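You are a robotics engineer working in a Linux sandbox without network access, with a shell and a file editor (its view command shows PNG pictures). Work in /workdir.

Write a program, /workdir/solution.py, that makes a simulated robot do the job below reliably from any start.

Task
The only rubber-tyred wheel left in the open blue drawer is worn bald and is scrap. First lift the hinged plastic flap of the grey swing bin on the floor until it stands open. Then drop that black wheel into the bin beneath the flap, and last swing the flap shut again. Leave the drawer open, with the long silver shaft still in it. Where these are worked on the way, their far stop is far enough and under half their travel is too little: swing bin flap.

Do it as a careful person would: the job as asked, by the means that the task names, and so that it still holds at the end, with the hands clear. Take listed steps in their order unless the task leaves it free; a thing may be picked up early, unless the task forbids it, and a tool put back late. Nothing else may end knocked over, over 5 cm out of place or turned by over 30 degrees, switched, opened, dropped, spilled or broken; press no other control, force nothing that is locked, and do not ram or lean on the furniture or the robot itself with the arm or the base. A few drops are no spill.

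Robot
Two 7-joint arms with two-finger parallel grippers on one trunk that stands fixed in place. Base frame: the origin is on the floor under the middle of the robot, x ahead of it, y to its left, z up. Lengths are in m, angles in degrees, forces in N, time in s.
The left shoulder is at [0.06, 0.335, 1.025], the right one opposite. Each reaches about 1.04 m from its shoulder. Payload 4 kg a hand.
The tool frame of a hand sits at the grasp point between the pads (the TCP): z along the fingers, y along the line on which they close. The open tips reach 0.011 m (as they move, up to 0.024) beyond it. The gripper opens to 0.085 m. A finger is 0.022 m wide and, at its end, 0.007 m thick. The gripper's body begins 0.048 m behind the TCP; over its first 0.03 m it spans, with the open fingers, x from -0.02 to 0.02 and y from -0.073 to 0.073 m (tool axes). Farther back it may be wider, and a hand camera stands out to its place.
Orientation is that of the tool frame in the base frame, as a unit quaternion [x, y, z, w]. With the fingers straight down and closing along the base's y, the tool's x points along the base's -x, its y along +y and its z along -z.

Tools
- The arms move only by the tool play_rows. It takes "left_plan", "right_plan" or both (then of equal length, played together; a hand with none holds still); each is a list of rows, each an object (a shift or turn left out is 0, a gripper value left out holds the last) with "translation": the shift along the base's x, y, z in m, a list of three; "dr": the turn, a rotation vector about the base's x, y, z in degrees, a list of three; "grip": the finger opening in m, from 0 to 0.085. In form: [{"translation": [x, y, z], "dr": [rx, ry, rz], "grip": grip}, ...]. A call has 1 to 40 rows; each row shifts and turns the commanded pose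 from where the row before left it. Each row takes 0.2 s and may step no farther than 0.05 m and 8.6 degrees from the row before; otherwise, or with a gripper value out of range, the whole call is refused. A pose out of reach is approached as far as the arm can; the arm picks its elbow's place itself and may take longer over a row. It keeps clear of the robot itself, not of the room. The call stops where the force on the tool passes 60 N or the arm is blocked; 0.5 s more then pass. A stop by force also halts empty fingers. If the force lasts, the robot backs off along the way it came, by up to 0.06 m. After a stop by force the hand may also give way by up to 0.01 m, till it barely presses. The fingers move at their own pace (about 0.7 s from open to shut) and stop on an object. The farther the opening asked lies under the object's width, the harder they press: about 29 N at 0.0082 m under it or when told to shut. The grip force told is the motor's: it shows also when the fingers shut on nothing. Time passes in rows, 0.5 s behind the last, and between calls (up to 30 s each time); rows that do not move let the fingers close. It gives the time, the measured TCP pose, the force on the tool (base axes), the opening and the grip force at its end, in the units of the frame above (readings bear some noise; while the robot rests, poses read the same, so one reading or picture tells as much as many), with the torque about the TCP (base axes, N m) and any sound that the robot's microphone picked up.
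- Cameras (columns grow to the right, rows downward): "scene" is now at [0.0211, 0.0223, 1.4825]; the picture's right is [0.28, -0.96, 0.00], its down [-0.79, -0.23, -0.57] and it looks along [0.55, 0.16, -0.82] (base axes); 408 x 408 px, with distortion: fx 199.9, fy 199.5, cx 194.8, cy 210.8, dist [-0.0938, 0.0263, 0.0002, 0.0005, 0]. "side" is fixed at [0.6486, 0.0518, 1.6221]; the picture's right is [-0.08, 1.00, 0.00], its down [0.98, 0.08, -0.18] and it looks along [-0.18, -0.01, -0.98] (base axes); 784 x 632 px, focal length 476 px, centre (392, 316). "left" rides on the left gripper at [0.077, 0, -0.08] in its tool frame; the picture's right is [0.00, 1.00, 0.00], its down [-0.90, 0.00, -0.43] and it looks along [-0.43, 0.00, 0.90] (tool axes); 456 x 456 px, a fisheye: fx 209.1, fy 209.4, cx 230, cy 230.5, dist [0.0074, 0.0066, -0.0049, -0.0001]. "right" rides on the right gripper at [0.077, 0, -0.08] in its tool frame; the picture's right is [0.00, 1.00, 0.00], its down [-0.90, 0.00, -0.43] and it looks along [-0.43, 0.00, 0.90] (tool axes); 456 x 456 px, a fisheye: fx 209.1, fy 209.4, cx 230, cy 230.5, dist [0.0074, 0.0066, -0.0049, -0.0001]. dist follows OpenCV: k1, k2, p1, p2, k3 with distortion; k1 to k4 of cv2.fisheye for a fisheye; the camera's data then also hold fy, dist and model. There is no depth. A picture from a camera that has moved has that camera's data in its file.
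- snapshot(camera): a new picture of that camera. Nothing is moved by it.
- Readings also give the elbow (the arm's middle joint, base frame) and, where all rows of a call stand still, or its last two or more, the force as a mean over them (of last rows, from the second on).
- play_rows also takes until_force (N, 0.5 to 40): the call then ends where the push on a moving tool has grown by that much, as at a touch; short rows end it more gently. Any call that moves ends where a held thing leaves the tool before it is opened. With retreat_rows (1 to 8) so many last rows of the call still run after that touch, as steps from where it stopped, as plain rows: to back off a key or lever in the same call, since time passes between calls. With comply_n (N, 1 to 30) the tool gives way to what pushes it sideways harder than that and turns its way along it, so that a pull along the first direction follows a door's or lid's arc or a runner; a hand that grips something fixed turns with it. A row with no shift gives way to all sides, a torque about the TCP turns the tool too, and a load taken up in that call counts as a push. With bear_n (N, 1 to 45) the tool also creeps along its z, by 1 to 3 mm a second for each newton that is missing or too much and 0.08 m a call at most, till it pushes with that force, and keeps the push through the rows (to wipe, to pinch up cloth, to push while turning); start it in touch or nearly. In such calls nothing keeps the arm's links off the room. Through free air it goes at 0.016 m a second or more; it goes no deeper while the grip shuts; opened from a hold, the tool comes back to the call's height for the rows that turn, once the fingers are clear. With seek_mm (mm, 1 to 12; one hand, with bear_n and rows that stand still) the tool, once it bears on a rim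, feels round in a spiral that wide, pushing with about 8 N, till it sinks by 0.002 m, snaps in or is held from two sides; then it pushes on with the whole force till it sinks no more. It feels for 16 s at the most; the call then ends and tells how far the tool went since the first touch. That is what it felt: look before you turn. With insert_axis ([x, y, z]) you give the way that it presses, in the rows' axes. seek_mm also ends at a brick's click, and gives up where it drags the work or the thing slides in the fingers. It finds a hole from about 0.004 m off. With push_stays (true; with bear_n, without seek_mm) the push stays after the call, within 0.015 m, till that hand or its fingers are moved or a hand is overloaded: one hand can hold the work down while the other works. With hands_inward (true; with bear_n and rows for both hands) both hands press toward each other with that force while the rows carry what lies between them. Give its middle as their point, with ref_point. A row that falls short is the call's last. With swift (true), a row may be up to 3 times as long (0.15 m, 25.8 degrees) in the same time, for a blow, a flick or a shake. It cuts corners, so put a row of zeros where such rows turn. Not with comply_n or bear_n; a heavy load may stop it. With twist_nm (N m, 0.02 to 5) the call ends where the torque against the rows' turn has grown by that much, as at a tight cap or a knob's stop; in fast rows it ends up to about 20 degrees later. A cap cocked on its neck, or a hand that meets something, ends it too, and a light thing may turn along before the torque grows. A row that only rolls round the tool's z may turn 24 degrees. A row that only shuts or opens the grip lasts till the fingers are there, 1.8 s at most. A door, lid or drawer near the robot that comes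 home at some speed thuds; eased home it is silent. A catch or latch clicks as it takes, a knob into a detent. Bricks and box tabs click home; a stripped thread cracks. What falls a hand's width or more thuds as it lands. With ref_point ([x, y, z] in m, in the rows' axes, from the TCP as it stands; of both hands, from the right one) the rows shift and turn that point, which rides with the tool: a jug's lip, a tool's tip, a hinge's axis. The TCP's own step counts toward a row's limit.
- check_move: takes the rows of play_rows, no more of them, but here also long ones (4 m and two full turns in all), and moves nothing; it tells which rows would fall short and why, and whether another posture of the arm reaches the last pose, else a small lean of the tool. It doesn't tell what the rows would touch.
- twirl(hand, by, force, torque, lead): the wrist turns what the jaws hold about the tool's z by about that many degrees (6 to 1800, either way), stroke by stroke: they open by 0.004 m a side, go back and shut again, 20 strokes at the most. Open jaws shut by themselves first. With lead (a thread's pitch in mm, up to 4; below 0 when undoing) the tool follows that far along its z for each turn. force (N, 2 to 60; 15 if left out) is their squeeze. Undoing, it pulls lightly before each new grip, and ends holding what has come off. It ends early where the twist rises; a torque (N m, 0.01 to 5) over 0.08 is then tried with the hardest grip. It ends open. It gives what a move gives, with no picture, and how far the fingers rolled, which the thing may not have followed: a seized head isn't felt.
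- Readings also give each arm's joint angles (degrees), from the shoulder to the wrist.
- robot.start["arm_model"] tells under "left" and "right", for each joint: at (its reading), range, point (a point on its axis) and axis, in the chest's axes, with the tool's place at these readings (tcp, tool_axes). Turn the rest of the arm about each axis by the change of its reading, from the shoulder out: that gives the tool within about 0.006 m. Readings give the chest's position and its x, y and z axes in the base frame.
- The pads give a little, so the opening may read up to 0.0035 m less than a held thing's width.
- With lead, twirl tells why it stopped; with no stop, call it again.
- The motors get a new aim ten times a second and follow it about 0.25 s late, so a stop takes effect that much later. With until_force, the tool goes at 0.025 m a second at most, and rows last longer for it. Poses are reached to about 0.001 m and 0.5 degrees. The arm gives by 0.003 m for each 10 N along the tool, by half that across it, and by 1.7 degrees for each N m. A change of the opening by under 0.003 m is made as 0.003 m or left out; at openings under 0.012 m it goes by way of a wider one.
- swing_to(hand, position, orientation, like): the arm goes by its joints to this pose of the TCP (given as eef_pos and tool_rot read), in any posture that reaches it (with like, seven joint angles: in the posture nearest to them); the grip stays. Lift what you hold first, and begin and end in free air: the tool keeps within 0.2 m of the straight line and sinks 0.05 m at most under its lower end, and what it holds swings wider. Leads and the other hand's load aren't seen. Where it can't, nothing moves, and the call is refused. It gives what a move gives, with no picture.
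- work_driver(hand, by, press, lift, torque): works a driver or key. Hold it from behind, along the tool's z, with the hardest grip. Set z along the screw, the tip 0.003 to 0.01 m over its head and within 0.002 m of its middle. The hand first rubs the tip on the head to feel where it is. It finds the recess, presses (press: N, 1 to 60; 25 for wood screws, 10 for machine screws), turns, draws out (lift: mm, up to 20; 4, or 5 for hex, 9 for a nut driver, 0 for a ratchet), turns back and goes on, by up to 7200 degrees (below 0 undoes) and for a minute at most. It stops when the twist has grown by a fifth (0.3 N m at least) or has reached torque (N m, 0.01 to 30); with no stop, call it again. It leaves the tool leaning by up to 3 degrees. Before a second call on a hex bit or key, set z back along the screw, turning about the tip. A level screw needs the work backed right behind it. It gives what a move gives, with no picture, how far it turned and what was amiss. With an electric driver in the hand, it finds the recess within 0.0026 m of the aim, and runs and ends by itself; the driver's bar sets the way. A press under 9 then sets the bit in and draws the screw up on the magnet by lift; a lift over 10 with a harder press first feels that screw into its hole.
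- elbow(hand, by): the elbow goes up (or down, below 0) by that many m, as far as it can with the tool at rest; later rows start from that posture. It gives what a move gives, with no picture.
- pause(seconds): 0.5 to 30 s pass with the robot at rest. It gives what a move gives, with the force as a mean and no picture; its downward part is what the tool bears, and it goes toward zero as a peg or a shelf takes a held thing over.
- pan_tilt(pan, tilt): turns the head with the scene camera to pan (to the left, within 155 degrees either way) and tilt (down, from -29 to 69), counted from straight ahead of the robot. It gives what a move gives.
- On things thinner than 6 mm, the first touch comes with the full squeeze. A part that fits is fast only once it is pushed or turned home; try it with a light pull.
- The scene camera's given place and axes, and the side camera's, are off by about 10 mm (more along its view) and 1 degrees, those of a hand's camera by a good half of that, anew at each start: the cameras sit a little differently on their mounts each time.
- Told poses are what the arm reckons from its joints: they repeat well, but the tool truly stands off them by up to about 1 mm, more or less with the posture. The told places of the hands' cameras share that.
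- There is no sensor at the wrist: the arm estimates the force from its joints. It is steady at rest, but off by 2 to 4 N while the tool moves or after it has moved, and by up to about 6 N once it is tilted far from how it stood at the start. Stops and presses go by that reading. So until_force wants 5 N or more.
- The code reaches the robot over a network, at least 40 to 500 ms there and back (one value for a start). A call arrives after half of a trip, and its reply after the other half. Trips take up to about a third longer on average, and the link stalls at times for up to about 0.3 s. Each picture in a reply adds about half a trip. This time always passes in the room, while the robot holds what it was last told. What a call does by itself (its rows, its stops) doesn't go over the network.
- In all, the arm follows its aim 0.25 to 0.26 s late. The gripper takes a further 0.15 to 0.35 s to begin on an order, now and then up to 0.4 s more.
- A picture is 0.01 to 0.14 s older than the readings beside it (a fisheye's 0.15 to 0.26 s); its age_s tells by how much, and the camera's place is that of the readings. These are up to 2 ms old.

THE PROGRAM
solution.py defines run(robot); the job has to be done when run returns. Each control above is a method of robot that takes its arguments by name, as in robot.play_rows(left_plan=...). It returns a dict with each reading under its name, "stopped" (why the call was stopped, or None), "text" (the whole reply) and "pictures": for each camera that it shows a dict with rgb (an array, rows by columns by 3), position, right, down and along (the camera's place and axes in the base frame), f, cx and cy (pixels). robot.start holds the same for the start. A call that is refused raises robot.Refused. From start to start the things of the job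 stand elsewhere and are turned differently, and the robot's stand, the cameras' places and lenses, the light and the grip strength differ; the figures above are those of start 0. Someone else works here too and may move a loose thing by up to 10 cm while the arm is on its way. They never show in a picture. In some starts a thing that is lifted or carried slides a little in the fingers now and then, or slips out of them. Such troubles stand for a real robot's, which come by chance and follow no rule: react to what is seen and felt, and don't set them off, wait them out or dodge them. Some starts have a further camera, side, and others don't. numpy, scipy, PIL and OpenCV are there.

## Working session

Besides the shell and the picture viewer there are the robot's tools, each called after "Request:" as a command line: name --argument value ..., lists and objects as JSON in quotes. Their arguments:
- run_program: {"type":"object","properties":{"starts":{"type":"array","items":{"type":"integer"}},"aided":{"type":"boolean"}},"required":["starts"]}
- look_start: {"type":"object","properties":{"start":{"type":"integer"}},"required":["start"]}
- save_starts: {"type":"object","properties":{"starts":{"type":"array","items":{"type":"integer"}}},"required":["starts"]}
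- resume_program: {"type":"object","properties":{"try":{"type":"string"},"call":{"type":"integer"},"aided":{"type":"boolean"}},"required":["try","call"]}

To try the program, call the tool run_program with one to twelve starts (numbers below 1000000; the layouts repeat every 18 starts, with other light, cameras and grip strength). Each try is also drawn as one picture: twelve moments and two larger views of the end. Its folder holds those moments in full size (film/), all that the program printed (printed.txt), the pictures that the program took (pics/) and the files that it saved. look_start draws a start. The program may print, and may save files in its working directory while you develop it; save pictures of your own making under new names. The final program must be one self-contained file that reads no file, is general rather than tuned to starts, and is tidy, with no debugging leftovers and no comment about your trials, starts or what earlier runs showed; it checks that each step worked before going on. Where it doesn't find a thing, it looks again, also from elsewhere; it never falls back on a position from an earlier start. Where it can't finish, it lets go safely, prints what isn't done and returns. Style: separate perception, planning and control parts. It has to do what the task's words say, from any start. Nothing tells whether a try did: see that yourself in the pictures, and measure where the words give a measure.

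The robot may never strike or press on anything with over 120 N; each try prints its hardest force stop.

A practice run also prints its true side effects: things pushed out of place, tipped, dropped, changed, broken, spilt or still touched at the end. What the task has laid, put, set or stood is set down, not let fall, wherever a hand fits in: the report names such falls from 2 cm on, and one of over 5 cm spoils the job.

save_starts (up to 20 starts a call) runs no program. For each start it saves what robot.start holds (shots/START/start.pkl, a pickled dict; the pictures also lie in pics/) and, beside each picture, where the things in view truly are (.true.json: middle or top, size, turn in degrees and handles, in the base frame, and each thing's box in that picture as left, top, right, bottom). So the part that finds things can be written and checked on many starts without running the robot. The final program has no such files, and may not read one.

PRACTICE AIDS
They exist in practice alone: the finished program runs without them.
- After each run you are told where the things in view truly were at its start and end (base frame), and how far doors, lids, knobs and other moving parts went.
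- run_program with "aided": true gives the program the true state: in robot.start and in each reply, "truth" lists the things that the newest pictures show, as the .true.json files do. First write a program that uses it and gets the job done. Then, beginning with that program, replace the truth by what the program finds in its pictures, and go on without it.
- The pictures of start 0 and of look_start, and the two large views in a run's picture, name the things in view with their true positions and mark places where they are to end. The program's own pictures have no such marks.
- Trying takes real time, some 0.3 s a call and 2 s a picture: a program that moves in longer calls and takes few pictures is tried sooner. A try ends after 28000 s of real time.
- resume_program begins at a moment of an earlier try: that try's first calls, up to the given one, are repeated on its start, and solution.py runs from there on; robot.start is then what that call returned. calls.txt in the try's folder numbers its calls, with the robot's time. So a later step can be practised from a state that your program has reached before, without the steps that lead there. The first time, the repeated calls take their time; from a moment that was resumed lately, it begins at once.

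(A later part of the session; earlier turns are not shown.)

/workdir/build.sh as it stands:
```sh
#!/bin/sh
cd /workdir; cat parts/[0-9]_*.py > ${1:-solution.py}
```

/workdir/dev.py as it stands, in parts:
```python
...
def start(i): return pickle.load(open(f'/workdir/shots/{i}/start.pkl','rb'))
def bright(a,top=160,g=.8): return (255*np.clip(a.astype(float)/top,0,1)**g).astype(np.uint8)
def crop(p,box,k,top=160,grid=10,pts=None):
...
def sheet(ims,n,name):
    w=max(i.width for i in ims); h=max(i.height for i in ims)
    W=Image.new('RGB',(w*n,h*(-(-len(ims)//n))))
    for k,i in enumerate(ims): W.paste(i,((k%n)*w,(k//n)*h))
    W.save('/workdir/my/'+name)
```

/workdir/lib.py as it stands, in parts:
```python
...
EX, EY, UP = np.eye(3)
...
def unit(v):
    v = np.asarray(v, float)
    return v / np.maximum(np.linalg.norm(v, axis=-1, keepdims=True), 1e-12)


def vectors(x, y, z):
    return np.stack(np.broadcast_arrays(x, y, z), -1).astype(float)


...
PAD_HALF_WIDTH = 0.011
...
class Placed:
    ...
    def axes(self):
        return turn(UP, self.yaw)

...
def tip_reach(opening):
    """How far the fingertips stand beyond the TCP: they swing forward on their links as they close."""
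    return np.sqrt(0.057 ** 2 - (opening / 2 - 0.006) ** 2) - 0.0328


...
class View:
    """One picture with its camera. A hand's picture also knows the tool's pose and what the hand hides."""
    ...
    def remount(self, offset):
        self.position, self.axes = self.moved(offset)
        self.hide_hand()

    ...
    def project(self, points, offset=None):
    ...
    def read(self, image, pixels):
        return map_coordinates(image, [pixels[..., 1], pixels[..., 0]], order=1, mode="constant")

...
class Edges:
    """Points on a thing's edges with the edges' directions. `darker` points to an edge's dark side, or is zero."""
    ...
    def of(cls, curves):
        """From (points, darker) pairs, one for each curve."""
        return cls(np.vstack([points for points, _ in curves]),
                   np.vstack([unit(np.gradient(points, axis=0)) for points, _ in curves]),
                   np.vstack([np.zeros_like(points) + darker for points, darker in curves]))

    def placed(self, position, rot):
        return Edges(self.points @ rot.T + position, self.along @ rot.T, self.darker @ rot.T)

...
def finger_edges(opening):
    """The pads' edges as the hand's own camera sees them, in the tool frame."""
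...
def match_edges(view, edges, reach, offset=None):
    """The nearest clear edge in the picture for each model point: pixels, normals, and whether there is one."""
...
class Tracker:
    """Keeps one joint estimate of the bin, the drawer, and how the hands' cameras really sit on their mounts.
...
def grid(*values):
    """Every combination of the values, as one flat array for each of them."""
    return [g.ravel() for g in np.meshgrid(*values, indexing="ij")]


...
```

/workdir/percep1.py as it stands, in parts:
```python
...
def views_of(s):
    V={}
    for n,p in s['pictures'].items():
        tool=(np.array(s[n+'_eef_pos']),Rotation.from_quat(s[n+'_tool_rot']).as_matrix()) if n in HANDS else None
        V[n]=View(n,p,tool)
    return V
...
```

```bash
cd /workdir; cat parts/3_planning.py
```

```text
# ======================================================================================================================
# Planning
# ======================================================================================================================

class Arm:
    """Kinematics of one arm, for whole arrays of postures at once."""
    ROLL_JOINTS = [0, 2, 4, 6]

    def __init__(self, model, chest_position, chest_axes):
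        chest_axes = np.array(chest_axes, float)
        self.zero = np.radians(model["at"])
        self.low, self.high = np.radians(model["range"]).T
        self.points = np.array(model["point"]) @ chest_axes + chest_position
        self.axes = unit(np.array(model["axis"]) @ chest_axes)
        self.tcp = np.array(model["tcp"]) @ chest_axes + chest_position
        self.tool = Rotation.from_matrix((np.array(model["tool_axes"]) @ chest_axes).T).as_matrix()
        self.shoulder = self.points[1]

    def forward(self, q):
        """TCP, tool axes, and each joint's point and axis."""
        rot, shift, points, axes = np.eye(3), np.zeros(q.shape[:-1] + (3,)), [], []
        for i in range(7):
            points.append(shift + rot @ self.points[i])
            rot = rot @ turn(self.axes[i], q[..., i] - self.zero[i])
            axes.append(rot @ self.axes[i])
            shift = points[-1] - rot @ self.points[i]
        return shift + rot @ self.tcp, rot @ self.tool, np.stack(points, -2), np.stack(axes, -2)

    def solve(self, position, rot, q, rounds):
        """The postures near `q` that reach the poses, and by how much they miss them."""
        q = q.copy()
        for done in range(rounds + 1):
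            tcp, tool, points, axes = self.forward(q)
            error = np.concatenate([position - tcp, 0.3 * rotation_between(tool, rot)], -1)
            if done == rounds:
                return q, np.linalg.norm(error, axis=-1)
            columns = np.concatenate([np.cross(axes, tcp[..., None, :] - points), 0.3 * axes], -1)
            normal = np.swapaxes(columns, -1, -2) @ columns + 2e-4 * np.eye(6)
            step = (columns @ np.linalg.solve(normal, error[..., None]))[..., 0]
            q += step / np.maximum(abs(step).max(-1, keepdims=True) / 0.5, 1)
            q[..., 3] = np.maximum(q[..., 3], 5 * DEG)

    def postures(self, position, rot):
        """For each pose, six postures with the elbow up: three places of the elbow, and the wrist bent either way."""
        toward = position - 0.31 * rot[..., 2] - self.shoulder
        swivel = np.radians([-30, 0, 30])
        seeds = np.tile(np.radians([0, 60, 0, 70, 0, 30, 0]), (len(position), 3, 1))
        seeds[..., 0] = np.arctan2(toward[:, 1], toward[:, 0])[:, None] * self.axes[0, 2] + 0.8 * swivel
        seeds[..., 2] = swivel
        roll = np.swapaxes(self.forward(seeds)[1], -1, -2) @ rot[:, None]
        seeds[..., 6] = np.arctan2(roll[..., 1, 0], roll[..., 0, 0]) * np.sign(self.axes[6] @ self.tool[:, 2])
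        q, _ = self.solve(position[:, None], rot[:, None], seeds, 14)
        q = np.concatenate([q, q * [1, 1, 1, 1, 1, -1, 1] + [0, 0, 0, 0, np.pi, 0, np.pi]], 1)
        return (q + np.pi) % (2 * np.pi) - np.pi

    def link_spheres(self, q):
        """Centres and radii of spheres along the upper arm and the forearm."""
        points = self.forward(q)[2]
        shoulder, elbow, wrist = (points[..., i, None, :] for i in (1, 3, 5))
        steps = np.linspace(0, 1, 6)[1:, None]
        centres = np.concatenate([shoulder + steps * (elbow - shoulder), elbow + steps * (wrist - elbow)], -2)
        return centres, np.array([0.055, 0.055, 0.055, 0.06, 0.07, 0.055, 0.05, 0.05, 0.052, 0.06])


def body_distance(points):
    """Distance from the robot's crossbar, column, head and the feet of its arms."""
    folded = vectors(points[..., 0], abs(points[..., 1]), points[..., 2])
    boxes = [([-0.1, 0, 0.66], [0.155, 0.48, 0.745]), ([-0.12, 0, 0], [0.09, 0.09, 0.7]),
             ([-0.16, 0, 0.7], [0.06, 0.09, 1.58]), ([0.01, 0.28, 0.7], [0.11, 0.38, 0.96])]
    return np.minimum.reduce([box_distance(folded, low, high) for low, high in boxes])


def placed_spheres(position, rot, spheres):
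    return position[..., None, :] + spheres[:, :3] @ np.swapaxes(rot, -1, -2)


def sphere_distance(points, spheres):
    return (np.linalg.norm(points[..., None, :] - spheres[:, :3], axis=-1) - spheres[:, 3]).min(-1, initial=9)


@dataclass
class Scene:
    """What the arms have to keep clear of. `clutter` and `other_arm` are spheres (x, y, z, radius)."""
    drawer: Drawer = None
    bin: Bin = None
    clutter: np.ndarray = field(default_factory=lambda: np.zeros((0, 4)))
    other_arm: np.ndarray = field(default_factory=lambda: np.zeros((0, 4)))

    def distance(self, points, flap_angle=None, with_tab=True):
        """Distances from what is known closely (the bin, the clutter) and from everything else."""
        close = sphere_distance(points, self.clutter)
        if self.bin:
            close = np.minimum(close, self.bin.distance(points, flap_angle, with_tab))
        other = np.minimum(body_distance(points), sphere_distance(points, self.other_arm) - 0.02)
        if self.drawer:
            other = np.minimum(other, self.drawer.distance(points))
        return close, other


@dataclass
class Strokes:
    """Candidate tool paths of equal length: positions (n, k, 3), axes (n, k, 3, 3) and a cost of their own (n).

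    `flap` is the flap's angle at each of the k poses where the stroke moves it. The fingers are not checked
    against what they are meant to touch: `touches` is "tab", "flap", "floor" or None.
    """
    position: np.ndarray
    rot: np.ndarray
    cost: np.ndarray
    opening: float
    touches: str = None
    flap: np.ndarray = None
    loaded: bool = False


@dataclass
class Plan:
    """The chosen tool path, the posture that it begins in, and which candidate it was."""
    hand: str
    position: np.ndarray
    rot: np.ndarray
    posture: np.ndarray
    cost: float
    strokes: Strokes
    index: int


def shortfall(value, wanted):
    """A cost that is 0 where `value` is as large as wanted, and endless where under a fifth of that is left."""
    missing = np.clip(1 - value / wanted, 0, None)
    return np.where(missing > 0.8, np.inf, 4 * missing ** 2)


def carried_spheres(opening, loaded):
    spheres = hand_spheres(opening)
    return np.vstack([spheres, [0, 0, 0.008, WHEEL_RADIUS]]) if loaded else spheres


def hand_cost(scene, strokes, chosen):
    spheres = carried_spheres(strokes.opening, strokes.loaded)
    centres = placed_spheres(strokes.position[chosen], strokes.rot[chosen], spheres)
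    flap = None if strokes.flap is None else strokes.flap[:, None]
    close, other = (d - spheres[:, 3] for d in scene.distance(centres, flap, strokes.touches != "tab"))
    if strokes.touches == "tab":
        tab = scene.bin.distance(centres[:, :, FINGER_SPHERES:], flap) - spheres[FINGER_SPHERES:, 3]
        close[:, :, FINGER_SPHERES:] = np.minimum(close[:, :, FINGER_SPHERES:], tab)
        close[:, :, :FINGER_SPHERES] *= 4
    elif strokes.touches == "flap":
        close[:, :, :FINGER_SPHERES] = 3 * (close[:, :, :FINGER_SPHERES] + 0.005)
    elif strokes.touches == "floor":
        low = centres[..., 2] - spheres[:, 3] - Drawer.FLOOR
        other = np.where(abs(other - low) < 1e-6, 2 * low + 0.02, other)
    return shortfall(close.min((1, 2)), 0.012) + shortfall(other.min((1, 2)), 0.028)


def arm_cost(arm, scene, position, rot, q):
    """Follows each tool path from its first posture `q`; the cost counts reach, joint ends, nearness and effort."""
    path, misses = [], []
    for k in range(position.shape[1]):
        q, miss = arm.solve(position[:, k], rot[:, k], q, 5)
        path.append(q)
        misses.append(miss)
    path = np.stack(path, 1)
    centres, radii = arm.link_spheres(path)
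    room = (np.minimum(*scene.distance(centres)) - radii)[..., 1:].min((1, 2))
    to_end = np.minimum(path - arm.low, arm.high - path).min(1)
    swing = abs(np.diff(path, axis=1)).max((1, 2), initial=0)
    cost = (np.where(np.max(misses, 0) < 0.002, 0, np.inf) + shortfall(room, 0.05)
            + shortfall(to_end.min(1), 20 * DEG) + shortfall(to_end[:, 3] - 10 * DEG, 35 * DEG)
            + shortfall(70 * DEG - swing, 45 * DEG) + 0.1 * path[:, 0, 2] ** 2)
    return cost, path[:, 0]


def best_plan(hand, arm, scene, families, posture_now=None, tries=150):
    """The cheapest stroke that the arm can follow, out of all candidate families, or None."""
    best = None
    for strokes in families:
        wrist = np.linalg.norm(strokes.position - 0.31 * strokes.rot[..., 2] - arm.shoulder, axis=-1).max(1)
        cost = strokes.cost + shortfall(0.736 - wrist, 0.015) + shortfall(0.77 - wrist, 0.08)
        chosen = np.flatnonzero(np.isfinite(cost))
        for part in np.array_split(chosen, len(chosen) // 200 + 1):
            cost[part] += hand_cost(scene, strokes, part)
        chosen = np.argsort(cost)[:min(tries, np.isfinite(cost).sum())]
        if not len(chosen):
            continue
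        q = arm.postures(strokes.position[chosen, 0], strokes.rot[chosen, 0])
        chosen = np.repeat(chosen, q.shape[1])
        extra, q = arm_cost(arm, scene, strokes.position[chosen], strokes.rot[chosen], q.reshape(-1, 7))
        total = cost[chosen] + extra
        if posture_now is not None:
            total += 0.03 * abs(q - posture_now).sum(1)
        i = np.argmin(total)
        if np.isfinite(total[i]) and (best is None or total[i] < best.cost):
            best = Plan(hand, strokes.position[chosen[i]], strokes.rot[chosen[i]], q[i], total[i], strokes, chosen[i])
    return best


def grid(*values):
    """Every combination of the values, as one flat array for each of them."""
    return [g.ravel() for g in np.meshgrid(*values, indexing="ij")]


def with_way_in_and_out(position, rot, way_in, way_out):
    """Adds a pose before and one after each path, that far back along the fingers."""
    first, last = position[:, :1] - way_in * rot[:, :1, :, 2], position[:, -1:] - way_out * rot[:, -1:, :, 2]
    return np.concatenate([first, position, last], 1), np.concatenate([rot[:, :1], rot, rot[:, -1:]], 1)


def tip_depth(rot, normal, half_thickness=0.0):
    """How far the fingertip's outermost corner stands out toward -normal, from the tip's middle."""
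    own = abs(apply(np.swapaxes(rot, -1, -2), normal))
    return own @ [PAD_HALF_WIDTH, half_thickness, PAD_HALF_WIDTH]


def flap_strokes(bin_, angles, position, rot, cost, opening, touches):
    """Strokes from tool poses that are given on the shut flap and ride with it through `angles`."""
    position = bin_.to_base(Bin.swung(position, angles))
    rot = bin_.axes @ turn(EX, -angles) @ rot
    position, rot = with_way_in_and_out(position, rot, 0.05, 0.05)
    return Strokes(position, rot, cost, opening, touches, np.r_[angles[0], angles, angles[-1]])


def lift_angles(bin_):
    return np.linspace(bin_.angle, Bin.TRAVEL - 1 * DEG, 7)


def pinch_strokes(bin_):
    """Lifts with the tab pinched by its two ends, so that it can turn between the pads as on an axle."""
    lean, slip, side = grid(np.radians(np.arange(-75, 31, 7.5)), np.radians(np.arange(-30, 61, 10)), (-1, 1))
    lean = lean[:, None] + slip[:, None] * np.linspace(0, 1, 7)
    back = np.cos(lean)[..., None] * Bin.TAB_OUT - np.sin(lean)[..., None] * Bin.TAB_FACE
    rot = tool_frame(-back, side[:, None, None] * EX)
    held = Bin.TAB_ROOT + 0.013 * Bin.TAB_OUT
    above = tip_depth(rot[:, 0], Bin.TAB_OUT) + 0.005 - 0.013
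    in_tool = apply(np.swapaxes(rot[:, 0], -1, -2), -above[:, None] * Bin.TAB_OUT)
    in_tool[:, 2] += tip_reach(2 * Bin.TAB_END) - PAD_HALF_WIDTH
    position = held - apply(rot, in_tool[:, None])
    cost = 0.3 + 0.3 * slip ** 2 + 0.3 * lean[:, 0] ** 2
    return flap_strokes(bin_, lift_angles(bin_), position, rot, cost, FULL_OPENING, "tab")


def fork_strokes(bin_, opening=0.026):
    """Lifts with the fingers astride the tab, from any side of its plane; the lower finger does the lifting."""
    first, change, skew, end, side = grid(np.radians(np.arange(0, 71, 10)), np.radians(np.arange(-20, 51, 10)),
                                          np.radians([-12, 0, 12, 24]), (-1, 1), (-1, 1))
    slant = first[:, None] + change[:, None] * np.linspace(0, 1, 7)
    level = end[:, None] * np.cos(skew)[:, None] * EX + np.sin(skew)[:, None] * Bin.TAB_FACE
    across = np.cross(level, Bin.TAB_OUT) * -end[:, None]
    back = np.cos(slant)[..., None] * Bin.TAB_OUT + np.sin(slant)[..., None] * level[:, None]
    rot = tool_frame(-back, side[:, None, None] * across[:, None])
    along = end * np.where(skew > 0, Bin.TAB_END - 0.004, 0.035 * np.sin(first))
    middle = (Bin.TAB_ROOT + along[:, None, None] * EX
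              + (tip_depth(rot, Bin.TAB_OUT) + 0.004)[..., None] * Bin.TAB_OUT)
    position = middle - rot[..., 2] * (tip_reach(opening) - PAD_HALF_WIDTH)
    cost = 0.2 * change ** 2 + 6 * skew ** 2 + np.where(slant.max(1) < 86 * DEG, 0, np.inf)
    return flap_strokes(bin_, lift_angles(bin_), position, rot, cost, opening, "tab")


def leaning_frames(heading, lean, roll):
    """Tool axes with the wrist leaning toward `heading`; at roll 0 the jaws are level and the camera is on top."""
    back = vectors(np.sin(lean) * np.cos(heading), np.sin(lean) * np.sin(heading), np.cos(lean))
    return tool_frame(-back, vectors(-np.sin(heading), np.cos(heading), 0)) @ turn(UP, roll)


def shut_strokes(bin_):
    """Pushes on the raised half of the flap with the shut fingertips, and follows it down."""
    heading, lean, roll, along = grid(np.radians(np.arange(0, 360, 20)), np.radians([10, 25, 40, 55, 65]),
                                      np.radians([0, 90, 180, 270]), (-0.08, 0, 0.08))
    angles = np.linspace(bin_.angle + 8 * DEG, 0, 7)
    spot = np.where(along == 0, -0.058, -0.072)
    height, slope = Bin.flap_profile(spot)
    normal = unit(vectors(0, -slope, 1))[:, None]
    rot = turn(EX, angles) @ (bin_.axes.T @ leaning_frames(heading, lean, roll))[:, None]
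    middle = vectors(along, spot, height)[:, None] + normal * tip_depth(rot, normal, 0.0075)[..., None]
    position = middle - rot[..., 2] * (tip_reach(0) - PAD_HALF_WIDTH)
    squareness = np.sum(-rot[..., 2] * normal, -1).min(1)
    return flap_strokes(bin_, angles, position, rot, (1 - squareness) ** 2, 0.0, "flap")


def pick_strokes(centre):
    """Ways down onto a wheel that lies flat, with the pads on its tread, and up again."""
    heading, lean, roll = grid(np.radians(np.arange(0, 360, 10)), np.radians(np.arange(0, 61, 7.5)), (0, np.pi))
    rot = leaning_frames(heading, lean, roll)
    middle = centre + (tip_depth(rot, UP) + 0.004 - WHEEL_WIDTH / 2)[:, None] * UP + 0.004 * rot[..., 2] * [1, 1, 0]
    grasp = middle - rot[..., 2] * (tip_reach(2 * WHEEL_RADIUS) - PAD_HALF_WIDTH)
    above = grasp + 0.045 * (UP - rot[..., 2])
    position = np.stack([above, grasp, grasp + 0.03 * UP, above], 1)
    return Strokes(position, np.repeat(rot[:, None], 4, 1), 0.6 * lean ** 2, FULL_OPENING, "floor")


def drop_strokes(bin_):
    """Ways to hold the wheel in the bin's mouth, beside the raised flap."""
    heading, lean, roll, along, height = grid(np.radians(np.arange(0, 360, 15)), np.radians([0, 15, 30, 45, 55, 65]),
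                                              (0, np.pi), (-0.06, 0, 0.06), (0.42, 0.45, 0.48, 0.51))
    rot = leaning_frames(heading, lean, roll)
    release = bin_.to_base(vectors(along, Bin.SLOT_MIDDLE, height)) - 0.008 * rot[..., 2]
    above = release + (0.55 - height)[:, None] * UP - 0.02 * rot[..., 2]
    position = np.stack([above, (above + release) / 2, release], 1)
    cost = 6 * (height - 0.42) + 2 * abs(along)
    return Strokes(position, np.repeat(rot[:, None], 3, 1), cost, FULL_OPENING, loaded=True)
```

```bash
cd /workdir; cat dev.py feas.py percep1.py util.txt
```

```text
import pickle,json,glob,numpy as np,cv2
from PIL import Image, ImageDraw
def unit(v):
    v=np.asarray(v,float); return v/np.linalg.norm(v)
def axes(p): return np.column_stack([p['right'],p['down'],p['along']])
def project(p,P):
    Q=(np.asarray(P,float)-p['position'])@axes(p)
    x,y,z=Q[...,0],Q[...,1],Q[...,2]
    m=p.get('model')
    if m=='fisheye':
        r=np.hypot(x,y); t=np.arctan2(r,z); k=p['dist']; t2=t*t
        s=t*(1+t2*(k[0]+t2*(k[1]+t2*(k[2]+t2*k[3]))))/np.maximum(r,1e-9); a,b=x*s,y*s
    else:
        a,b=x/z,y/z
        if m=='radial':
            k1,k2,p1,p2,k3=p['dist']; r2=a*a+b*b; s=1+r2*(k1+r2*(k2+r2*k3))
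            a,b=a*s+2*p1*a*b+p2*(r2+2*a*a),b*s+p1*(r2+2*b*b)+2*p2*a*b
    return np.stack([p['cx']+p['f']*a,p['cy']+p.get('fy',p['f'])*b],-1)
def ray(p,uv):
    uv=np.asarray(uv,float); a=(uv[...,0]-p['cx'])/p['f']; b=(uv[...,1]-p['cy'])/p.get('fy',p['f'])
    if p.get('model')=='fisheye':
        rd=np.hypot(a,b); t=rd.copy(); k=p['dist']
        for _ in range(8):
            t2=t*t; t=rd/(1+t2*(k[0]+t2*(k[1]+t2*(k[2]+t2*k[3]))))
        s=np.sin(t)/np.maximum(rd,1e-9); d=np.stack([a*s,b*s,np.cos(t)],-1)
    else:
        x,y=a,b
        if p.get('model')=='radial':
            k1,k2,p1,p2,k3=p['dist']
            for _ in range(15):
                r2=x*x+y*y; s=1+r2*(k1+r2*(k2+r2*k3)); x,y=(a-2*p1*x*y-p2*(r2+2*x*x))/s,(b-p1*(r2+2*y*y)-2*p2*x*y)/s
        d=np.stack([x,y,np.ones_like(x)],-1); d/=np.linalg.norm(d,axis=-1,keepdims=True)
    return d@axes(p).T
def tri(obs):
    A=np.zeros((3,3)); b=np.zeros(3)
    for p,uv in obs:
        d=ray(p,uv); M=np.eye(3)-np.outer(d,d); A+=M; b+=M@p['position']
    P=np.linalg.solve(A,b)
    return P,[float(np.round(np.linalg.norm(project(p,P)-uv),1)) for p,uv in obs]
def truth(i):
    T={}
    for f in glob.glob(f'/workdir/shots/{i}/pics/*.true.json'):
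        for t in json.load(open(f))['things']: T[t['name']]=t
    return T
def start(i): return pickle.load(open(f'/workdir/shots/{i}/start.pkl','rb'))
def bright(a,top=160,g=.8): return (255*np.clip(a.astype(float)/top,0,1)**g).astype(np.uint8)
def crop(p,box,k,top=160,grid=10,pts=None):
    im=Image.fromarray(bright(p['rgb'],top)).crop(box); im=im.resize((im.width*k,im.height*k),Image.BICUBIC); d=ImageDraw.Draw(im)
    if grid:
        for x in range(-(-box[0]//grid)*grid,box[2],grid):
            X=(x-box[0]+.5)*k; d.line([X,0,X,6],fill=(255,255,0)); d.text((X-8,7),str(x),fill=(255,255,0))
        for y in range(-(-box[1]//grid)*grid,box[3],grid):
            Y=(y-box[1]+.5)*k; d.line([0,Y,6,Y],fill=(255,255,0)); d.text((8,Y-5),str(y),fill=(255,255,0))
    if pts is not None:
        for u,v in project(p,pts):
            X,Y=(u-box[0]+.5)*k,(v-box[1]+.5)*k; d.ellipse([X-1,Y-1,X+1,Y+1],fill=(255,0,0))
    return im
def sheet(ims,n,name):
    w=max(i.width for i in ims); h=max(i.height for i in ims)
    W=Image.new('RGB',(w*n,h*(-(-len(ims)//n))))
    for k,i in enumerate(ims): W.paste(i,((k%n)*w,(k//n)*h))
    W.save('/workdir/my/'+name)
import time, dev
from lib import *
np.set_printoptions(precision=2,suppress=True,linewidth=180)
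DR={1:(.805,-.145),4:(.855,-.145),9:(.805,-.095),13:(.805,-.095),14:(.805,-.095),15:(.855,-.095)}
def setup(i):
    s=dev.start(i); T=dev.truth(i); f=T['swing bin flap']
    arms={h:Arm(s['arm_model'][h],np.array(s['chest position']),s['chest axes']) for h in HANDS}
    b=Bin(f['pivot'][0],f['pivot'][1],np.arctan2(f['axis'][1],f['axis'][0]))
    c=T['wheel drawer']['centre'] if 'wheel drawer' in T else DR[i]
    d=Drawer(c[0]-.208,c[1],0.)
    return s,arms,b,d,np.array(T['bald wheel']['centre'])
def show(p,b=None):
    if p is None: return '   --   '
    u=-p.rot[1][:,2]; u2=-p.rot[-1][:,2]
    return f'{p.cost:4.2f}/{np.degrees(np.arccos(u[2])):2.0f}'
if __name__=='__main__':
  for i in range(18):
    s,arms,b,d,w=setup(i); t=time.time(); bo=replace(b,angle=61*DEG)
    out=f'{i:2d}'
    for h in HANDS:
        P=lambda sc,f:best_plan(h,arms[h],sc,[f])
        out+=f' | {h[0]} pinch '+show(P(Scene(d,b),pinch_strokes(b)))+' fork '+show(P(Scene(d,b),fork_strokes(b)))+' shut '+show(P(Scene(d,bo),shut_strokes(bo)))+' pick '+show(P(Scene(d,bo),pick_strokes(w)))+' drop '+show(P(Scene(d,bo),drop_strokes(bo)))
    print(out,f'{time.time()-t:.0f}s',flush=True)
from feas import *
import sys
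np.set_printoptions(precision=1,suppress=True,linewidth=180)
def views_of(s):
    V={}
    for n,p in s['pictures'].items():
        tool=(np.array(s[n+'_eef_pos']),Rotation.from_quat(s[n+'_tool_rot']).as_matrix()) if n in HANDS else None
        V[n]=View(n,p,tool)
    return V
def wrap(a,m=180): return (np.degrees(a)+m/2)%m-m/2
if __name__=='__main__':
  ims=[]
  for i in range(18):
    s,arms,b,d,w=setup(i); V=views_of(s); tr=Tracker(); t=time.time(); out=f'{i:2d}'
    for h in HANDS:
        ok=tr.calibrate(V[h]); out+=f' {h[0]} {tr.agreement:.2f} {tr.mount(h)[:3]*1000}'
        e=finger_edges(.085).placed(*V[h].tool); p={**s['pictures'][h],'position':V[h].position,'right':V[h].axes[:,0],'down':V[h].axes[:,1],'along':V[h].axes[:,2]}
        if i<6: ims.append(dev.crop(p,(110,255,350,335),3,170,0,e.points))
    t1=time.time()-t; vs=[V[k] for k in ('scene','left','right')]
    D=search_drawer(vs); t2=time.time()-t; B=search_bin(vs); t3=time.time()-t
    out+=f' D {(D[0][0].x-d.x)*1000:4.0f} {(D[0][0].y-d.y)*1000:4.0f} {wrap(D[0][0].yaw):3.0f} {D[0][1]:.2f} B '+' | '.join(f'{(c.x-b.x)*1000:4.0f} {(c.y-b.y)*1000:4.0f} {wrap(c.yaw-b.yaw):3.0f} {sc:.2f}' for c,sc in B[:3])
    print(out,f'{t1:.1f} {t2:.1f} {t3:.1f}',flush=True)
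  dev.sheet(ims,2,'a.png')
import numpy as np, pickle, time
from scipy.spatial.transform import Rotation as Rot
def unit(v):
    v=np.asarray(v,float); return v/np.linalg.norm(v)
def frame(z,y):
    z=unit(z); y=np.asarray(y,float); y=unit(y-z*(y@z)); return np.column_stack([np.cross(y,z),y,z])
def cam_pose_to_tool(cpos,target,right):
    al=unit(np.asarray(target)-cpos); r=np.asarray(right,float); r=unit(r-al*(r@al)); d=np.cross(al,r)
    C=np.column_stack([r,d,al]); Ct=np.column_stack([[0,1,0],unit([-.903,0,-.43]),unit([-.43,0,.903])])
    R=C@Ct.T
    return cpos-R@np.array([.077,0,-.08]),R
class B:
    def __init__(s,robot):
        s.r=robot; s.last=robot.start; s.shots=[]
    def call(s,name,**k):
        o=getattr(s.r,name)(**k); s.last={**s.last,**o}; return o
    def pose(s,h):
        return np.array(s.last[h+'_eef_pos']),Rot.from_quat(s.last[h+'_tool_rot']).as_matrix()
    def swing(s,h,p,R,**k):
        try:
            o=s.call('swing_to',hand=h,position=list(map(float,p)),orientation=list(map(float,Rot.from_matrix(R).as_quat())),**k)
            return o
        except s.r.Refused as e:
            print('refused',e)
    def line(s,h,p,R,grip=None,step=.04,**k):
        p0,R0=s.pose(h); dv=Rot.from_matrix(R@R0.T).as_rotvec(degrees=True); d=np.asarray(p)-p0
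        n=int(max(1,np.ceil(np.linalg.norm(d)/step),np.ceil(np.linalg.norm(dv)/8)))
        row={'translation':list(map(float,d/n)),'dr':list(map(float,dv/n))}
        if grip is not None: row['grip']=grip
        while n>0:
            o=s.call('play_rows',**{h+'_plan':[row]*min(n,40)},**k); n-=40
            if o['stopped']: print('stopped',o['stopped']); break
        return o
    def snap(s,c):
        o=s.call('snapshot',camera=c); p=dict(o['pictures'][c]); p['truth']=o.get('truth'); p['cam']=c
        p['pose']={k:v for k,v in s.last.items() if k.startswith(('left_','right_'))}
        s.shots.append(p); pickle.dump(s.shots,open('shots.pkl','wb')); return o
def truth(o):
    t=o['truth']; t=t['things'] if isinstance(t,dict) else t
    return {x['name']:x for x in t}
```

```bash
cd /workdir; python -c "
import dev
from PIL import Image
ims=[]
for i in (0,5,16):
    s=dev.start(i)
    for c in ('scene','left','right'):
        ims.append(Image.fromarray(dev.bright(s['pictures'][c]['rgb'],200)))
dev.sheet(ims,3,'a.png')
for i in range(18):
    s=dev.start(i); print(i,list(s['pictures']), s['head pan, tilt'], s['left_eef_pos'], s['right_eef_pos'], s['chest position'])
print(s.keys())
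print({k:v for k,v in s['pictures']['left'].items() if k!='rgb'})
"
```

```text
0 ['scene', 'right', 'left', 'side'] [16.1, 55.3] [0.3608, 0.4847, 0.9825] [0.4596, -0.0063, 0.9612] [0.0, 0.0001, 1.0247]
1 ['scene', 'right', 'left', 'side'] [14.3, 53.2] [0.3403, 0.5174, 0.9169] [0.3757, 0.0175, 0.9704] [-0.0001, 0.0, 1.0245]
2 ['scene', 'right', 'left', 'side'] [0.3, 63.9] [0.599, 0.497, 0.9346] [0.535, -0.0988, 0.8982] [-0.0, -0.0, 1.0248]
3 ['scene', 'right', 'left', 'side'] [11.2, 51.7] [0.5707, 0.4891, 0.9608] [0.5351, -0.0946, 0.9533] [0.0001, -0.0002, 1.0248]
4 ['scene', 'right', 'left', 'side'] [13.7, 60.4] [0.4859, 0.5741, 1.0015] [0.3734, 0.047, 0.9955] [-0.0001, 0.0001, 1.0247]
5 ['scene', 'right', 'left', 'side'] [20.7, 53.3] [0.5187, 0.545, 1.0019] [0.4584, -0.0323, 0.935] [0.0001, 0.0001, 1.0248]
6 ['scene', 'right', 'left', 'side'] [14.5, 63.6] [0.5283, 0.457, 1.0015] [0.4597, 0.0019, 0.8947] [0.0002, -0.0, 1.0248]
7 ['scene', 'right', 'left', 'side'] [6.8, 64.2] [0.6096, 0.441, 0.9066] [0.4562, -0.0626, 0.9162] [0.0001, -0.0001, 1.0247]
8 ['scene', 'right', 'left', 'side'] [7.8, 56.9] [0.5957, 0.46, 0.893] [0.4562, -0.0565, 0.9662] [0.0001, -0.0, 1.0248]
9 ['scene', 'right', 'left', 'side'] [17.5, 68.8] [0.5103, 0.5527, 1.0018] [0.376, 0.0031, 0.994] [-0.0001, 0.0, 1.0248]
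10 ['scene', 'right', 'left', 'side'] [12.0, 54.3] [0.5844, 0.3752, 0.8973] [0.4576, -0.0488, 0.9325] [0.0001, -0.0001, 1.0249]
11 ['scene', 'right', 'left', 'side'] [-12.0, 54.3] [0.6119, 0.4336, 0.9359] [0.5891, -0.2075, 0.9296] [-0.0001, -0.0001, 1.0248]
12 ['scene', 'right', 'left', 'side'] [14.0, 64.1] [0.5973, 0.458, 0.9113] [0.5318, -0.1113, 0.9195] [-0.0001, -0.0001, 1.0247]
13 ['scene', 'right', 'left', 'side'] [12.2, 60.1] [0.4846, 0.5351, 0.9929] [0.3762, 0.0225, 0.9703] [-0.0, 0.0, 1.0246]
14 ['scene', 'right', 'left', 'side'] [21.5, 53.4] [0.3613, 0.4729, 0.9809] [0.3745, 0.0386, 0.9041] [0.0002, 0.0, 1.0248]
15 ['scene', 'right', 'left', 'side'] [17.5, 49.0] [0.5156, 0.548, 0.962] [0.3762, 0.0065, 0.9739] [0.0001, -0.0002, 1.0248]
16 ['scene', 'right', 'left', 'side'] [-12.9, 60.1] [0.4769, 0.262, 0.9971] [0.5141, -0.1765, 1.0019] [0.0, 0.0, 1.0248]
17 ['scene', 'right', 'left', 'side'] [5.8, 51.4] [0.4377, 0.4413, 0.9142] [0.4601, 0.0038, 0.8921] [0.0001, 0.0001, 1.0249]
dict_keys(['stopped', 'text', 't', 'left_eef_pos', 'left_tool_rot', 'left_wrist_force', 'left_wrist_torque', 'left_opening', 'left_gripper_force', 'left_joint angles', 'left_elbow', 'right_eef_pos', 'right_tool_rot', 'right_wrist_force', 'right_wrist_torque', 'right_opening', 'right_gripper_force', 'right_joint angles', 'right_elbow', 'chest position', 'chest axes', 'head pan, tilt', 'pictures', 'arm_model'])
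{'position': array([0.3606, 0.4406, 0.9936]), 'right': array([-1.5e-03,  1.0e+00,  6.0e-04]), 'down': array([0.9023, 0.0011, 0.4311]), 'along': array([ 0.4311,  0.0012, -0.9023]), 'f': 209.1, 'cx': 230.0, 'cy': 230.5, 'fy': 209.4, 'dist': array([ 0.0074,  0.0066, -0.0049, -0.0001]), 'model': 'fisheye', 'age_s': 0.18}
```

View /workdir/my/a.png

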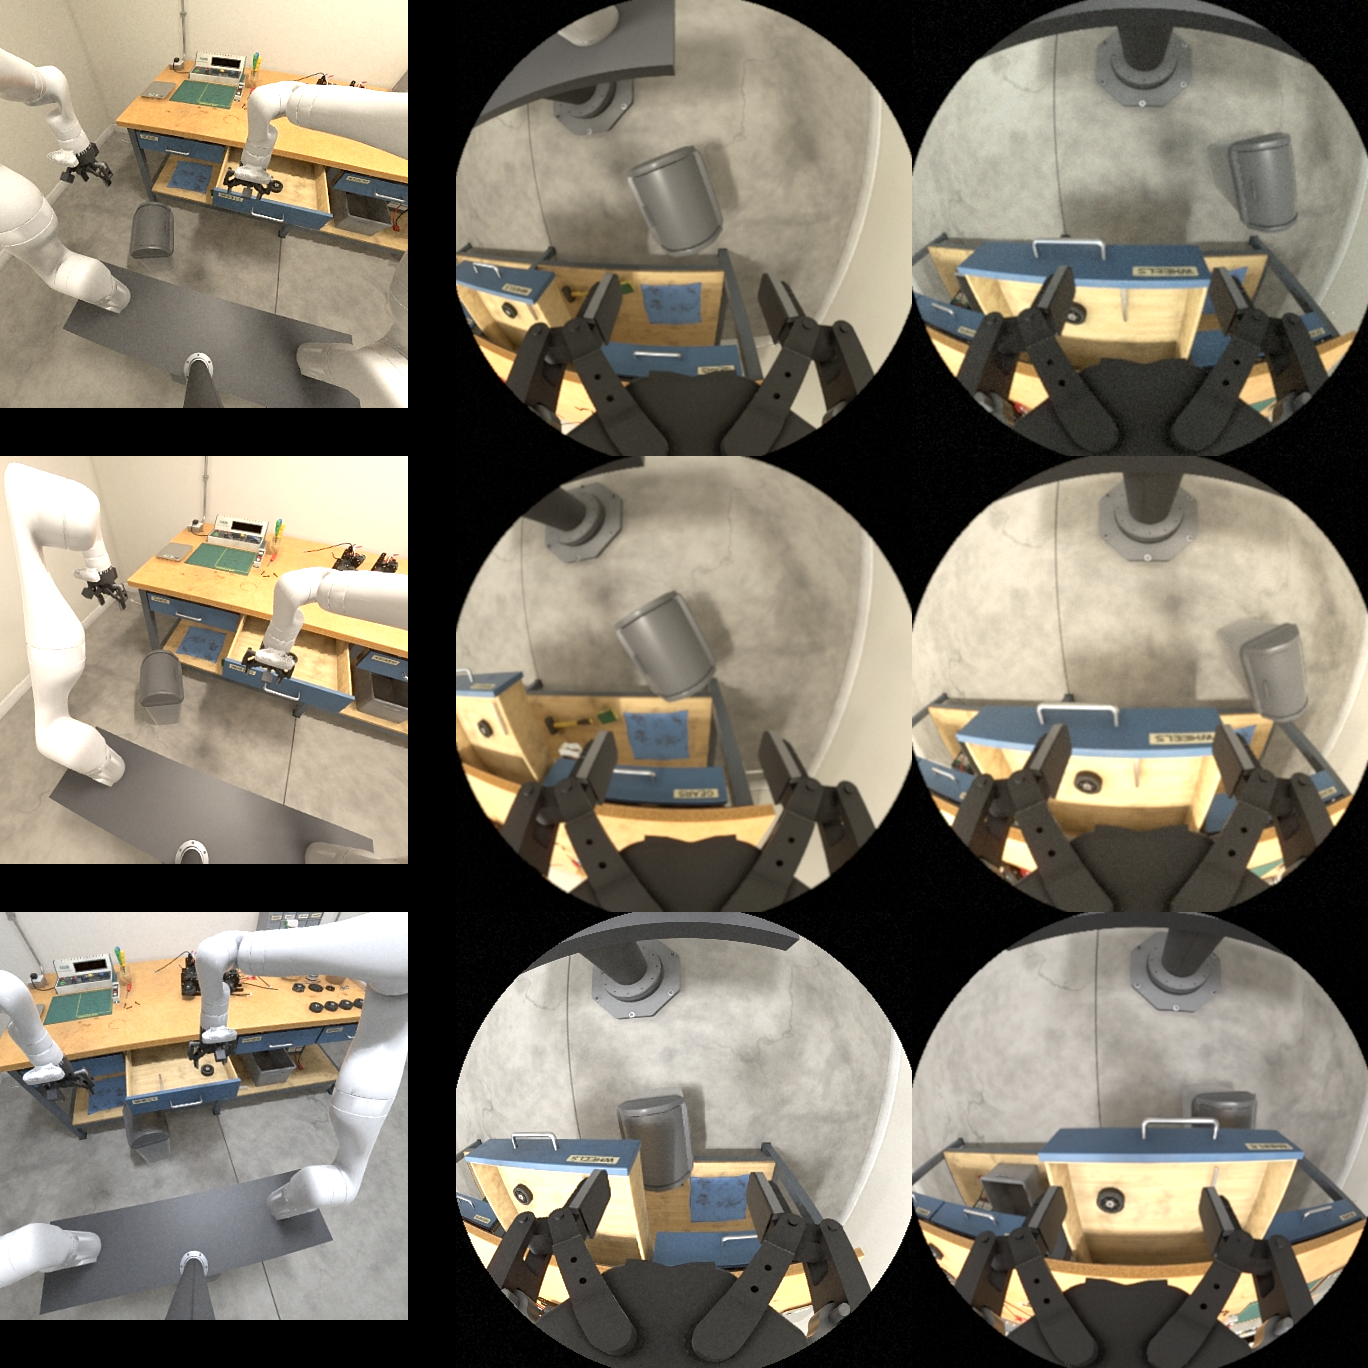

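```bash
cd /workdir; ./build.sh lib.py; cat > fing0.py <<'E'
from percep1 import *
import pickle
ims=[]
S=pickle.load(open('runs/002_start0/shots.pkl','rb'))
for k in (0,3):
    p=S[k]; print(p['cam'],p['pose']['left_opening'])
    tool=(np.array(p['pose']['left_eef_pos']),Rotation.from_quat(p['pose']['left_tool_rot']).as_matrix())
    v=View('left',p,tool); v.remount(np.array([.0004,-.0035,-.0069,-.0044,-.0105,.0136]))
    q={**p,'position':v.position,'right':v.axes[:,0],'down':v.axes[:,1],'along':v.axes[:,2]}
    e=finger_edges(.085).placed(*tool)
    ims.append(dev.crop(q,(100,255,190,355),7,150,10,e.points)); ims.append(dev.crop(q,(280,255,370,355),7,150,10,e.points))
dev.sheet(ims,2,'a.png')
E
python fing0.py
```

```text
left 0.0851
left 0.0851
```

View /workdir/my/a.png

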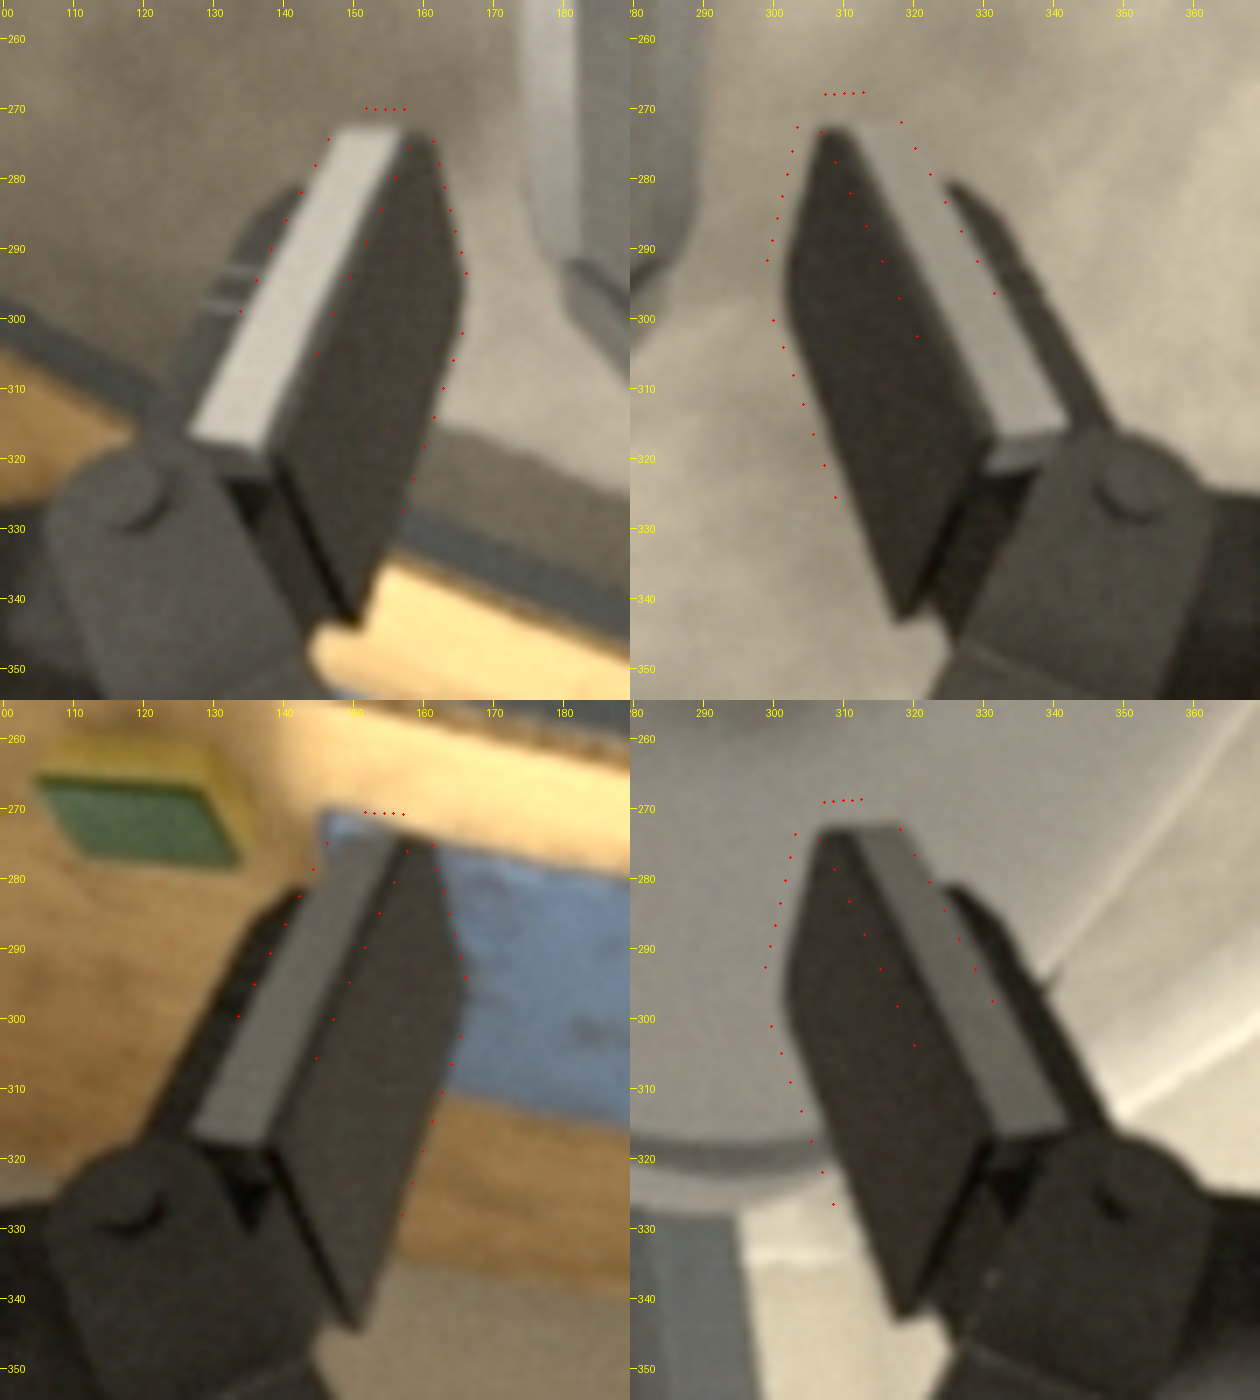

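```bash
cd /workdir; cat > fing1.py <<'E'
from percep1 import *
import lib
from scipy.sparse import lil_matrix
np.set_printoptions(precision=2,suppress=True,linewidth=180)
def fe(g,opening=.085):
    tr,t,L,cx,cz,dt=g
    tip, gap, share = tip_reach(opening), opening / 2, np.linspace(0.12, 0.88, 8)
    near, curves = PAD_HALF_WIDTH, []
    few=np.linspace(.3,.7,3)
    for side in (-1, 1):
        curves += [(vectors(near, side * (gap+tr), tip - L * share), -side * EY),
                   (vectors(near, side * (gap+t), tip - L * share), 0),
                   (vectors(near, side * (gap+tr+(t-tr)*few), tip), 0),
                   (vectors(near, side * (gap+tr+(t-tr)*few), tip-L), -UP),
                   (vectors(-near+cx, side * gap, tip - L * share), EX),
                   (vectors(near * (1 - 2 * share), side * gap, tip-cz), -UP)]
    return Edges.of(curves)
g=np.array([.0013,.0076,.0375,.0003,.0003,0])
Vs=[]
for i in range(18):
    V=views_of(dev.start(i)); Vs+=[V['left'],V['right']]
M=np.zeros((36,6))
steps=np.column_stack(grid(*[np.arange(-0.014, 0.0141, 0.001)] * 2, np.arange(-0.015, 0.0151, 0.0025)))
def coarse(v,e):
    pix=v.project(e.points); nrm=unit(v.project(e.points+.001*e.along)-pix)[:,::-1]*[-1,1]
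    ds=np.sum((v.project(e.points + 0.001 * e.darker) - pix) * nrm, 1)
    P=v.project(e.points-(steps@v.axes.T)[:,None])
    c=v.read(v.light,P-1.5*nrm)-v.read(v.light,P+1.5*nrm)
    c=np.where(abs(ds)>.05,np.sign(ds)*c,abs(c))
    sc=(c/(abs(c)+.15)).mean(1)
    return steps[sc.argmax()],sc.max()
for k,v in enumerate(Vs):
    M[k,:3],sc=coarse(v,fe(g).placed(*v.tool))
for rad in (3,2.5,2,2,1.5):
    obs=[match_edges(v,fe(g).placed(*v.tool),rad,M[k]) for k,v in enumerate(Vs)]
    def res(x):
        gg=x[:6]; MM=x[6:].reshape(36,6); e=fe(gg); R=[]
        for k,v in enumerate(Vs):
            f,n,m=obs[k]; r=np.sum((v.project(e.placed(*v.tool).points,MM[k])-f)*n,1)*m
            R.append(np.sign(r)*np.sqrt(np.log1p((r/.5)**2))*1.5); R.append(MM[k]/Tracker.MOUNT_SPREAD)
        return np.concatenate(R)
    n=len(fe(g).points)+6; S=lil_matrix((36*n,6+216)); S[:,:6]=1
    for k in range(36): S[k*n:(k+1)*n,6+6*k:12+6*k]=1
    o=least_squares(res,np.r_[g,M.ravel()],jac_sparsity=S,x_scale=1e-3,max_nfev=15); g=o.x[:6]; M=o.x[6:].reshape(36,6)
    print(rad,g*1000,o.cost)
print(np.c_[M[:,:3]*1000,np.degrees(M[:,3:])])
print('mean',M.mean(0)*[1000,1000,1000,57,57,57],'sd',M.std(0)*[1000,1000,1000,57,57,57])
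ims=[]
for k,v in enumerate(Vs):
    e=fe(g).placed(*v.tool); f,n,m=match_edges(v,e,2,M[k]); r=np.sum((v.project(e.points,M[k])-f)*n,1)
    print(round(np.mean(m&(abs(r)<.7)),2),end=' ')
    v.remount(M[k]); q={**v.picture,'position':v.position,'right':v.axes[:,0],'down':v.axes[:,1],'along':v.axes[:,2]}
    if k<12: ims.append(dev.crop(q,(110,255,350,355),3,170,0,e.points))
dev.sheet(ims,2,'a.png')
E
time python fing1.py
```

```text
3 [ 1.35  6.88 35.26  0.69 -1.74  0.  ] 1144.6360992244145
2.5 [ 1.36  6.88 34.76  0.69 -2.22  0.  ] 770.0577284355272
2 [ 1.31  6.83 34.63  0.62 -2.41  0.  ] 708.0662606623247
2 [ 1.34  6.86 34.62  0.66 -2.38  0.  ] 693.7317996022382
1.5 [ 1.31  6.83 34.6   0.62 -2.45  0.  ] 674.996532194805
[[ -2.13  -3.23  -2.46   0.44  -0.09   0.13]
 [ -1.96  -0.02  -4.88   0.04   0.71  -0.59]
 [ -4.27  -4.52  14.81  -0.12   0.56  -0.09]
 [  1.47   2.34   4.86   0.91  -0.17  -0.63]
 [  0.35   2.16   2.51   0.2    0.23   0.07]
 [  2.66   3.87   8.45   1.03  -0.07  -0.52]
 [ -1.15  -0.02  -1.37  -0.63   0.27   0.18]
 [ -2.92   0.63  -1.26   0.06   0.28  -0.31]
 [  4.95  -0.66  -0.94  -0.35   0.44  -0.21]
 [  4.92  -0.48  12.5   -0.36   0.52  -0.28]
 [ -0.94  -4.04   2.65  -0.13   0.02   0.16]
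 [ -0.79   0.     2.15   0.09   0.28   0.01]
 [ -1.09  -8.66  13.72  -0.51  -0.03  -0.71]
 [  1.74   3.89  -5.22   0.23   0.33   0.67]
 [  1.39  -1.82   8.54  -0.38   0.28   0.23]
 [  3.36  -7.58 -10.36  -0.66  -0.13  -0.22]
 [  0.15  -2.83   4.77   0.17   0.93  -0.32]
 [ -0.12  -5.1    6.8   -0.19   0.53  -0.17]
 [ -0.85   3.1   -0.01  -0.41   0.54  -0.12]
 [ -4.78   8.22   6.57   0.08   0.52  -0.07]
 [ -3.71   1.71   6.98  -0.09  -0.31   0.14]
 [  9.45  -2.9   -1.08   0.18   0.01   0.76]
 [ -2.24   0.82 -11.21  -0.08   0.33   0.09]
 [  3.68  -1.86   5.09   0.55   0.38   0.3 ]
 [  2.36  -6.62   2.82  -0.4    0.59   0.43]
 [  2.78  -4.35   5.61   0.6   -0.05  -0.59]
 [ -4.79   1.64  -7.38   0.16  -0.    -0.13]
 [ -1.92  -3.47  12.67   0.87  -0.16   0.56]
 [ -8.76   5.51   4.84   0.19   0.1    0.22]
 [ -6.54   5.04  -2.14  -0.65   0.05  -0.11]
 [  1.63  -4.84   4.55   0.15   0.3    0.25]
 [ -0.78   1.11  -1.56  -0.31  -0.21  -0.12]
 [  4.63   6.26  -4.2    0.76   0.23  -0.84]
 [  5.77  -4.27  -6.04   0.75   0.35   0.05]
 [  0.81   1.35  20.61   0.42   0.33  -0.3 ]
 [ -0.63  -4.52   3.54   1.1    0.45  -1.04]]
mean [ 0.05 -0.67  2.64  0.1   0.23 -0.09] sd [3.64 3.99 7.03 0.48 0.28 0.4 ]
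0.95 0.92 0.92 0.97 1.0 0.99 0.97 0.97 0.93 0.84 0.97 0.87 0.92 0.99 0.99 0.99 0.97 0.92 0.97 0.95 0.99 0.89 0.89 0.91 0.97 0.92 0.96 0.93 0.96 0.97 0.99 0.96 0.96 0.87 0.91 0.92 
real	0m10.800s
user	0m10.275s
sys	0m0.617s
```

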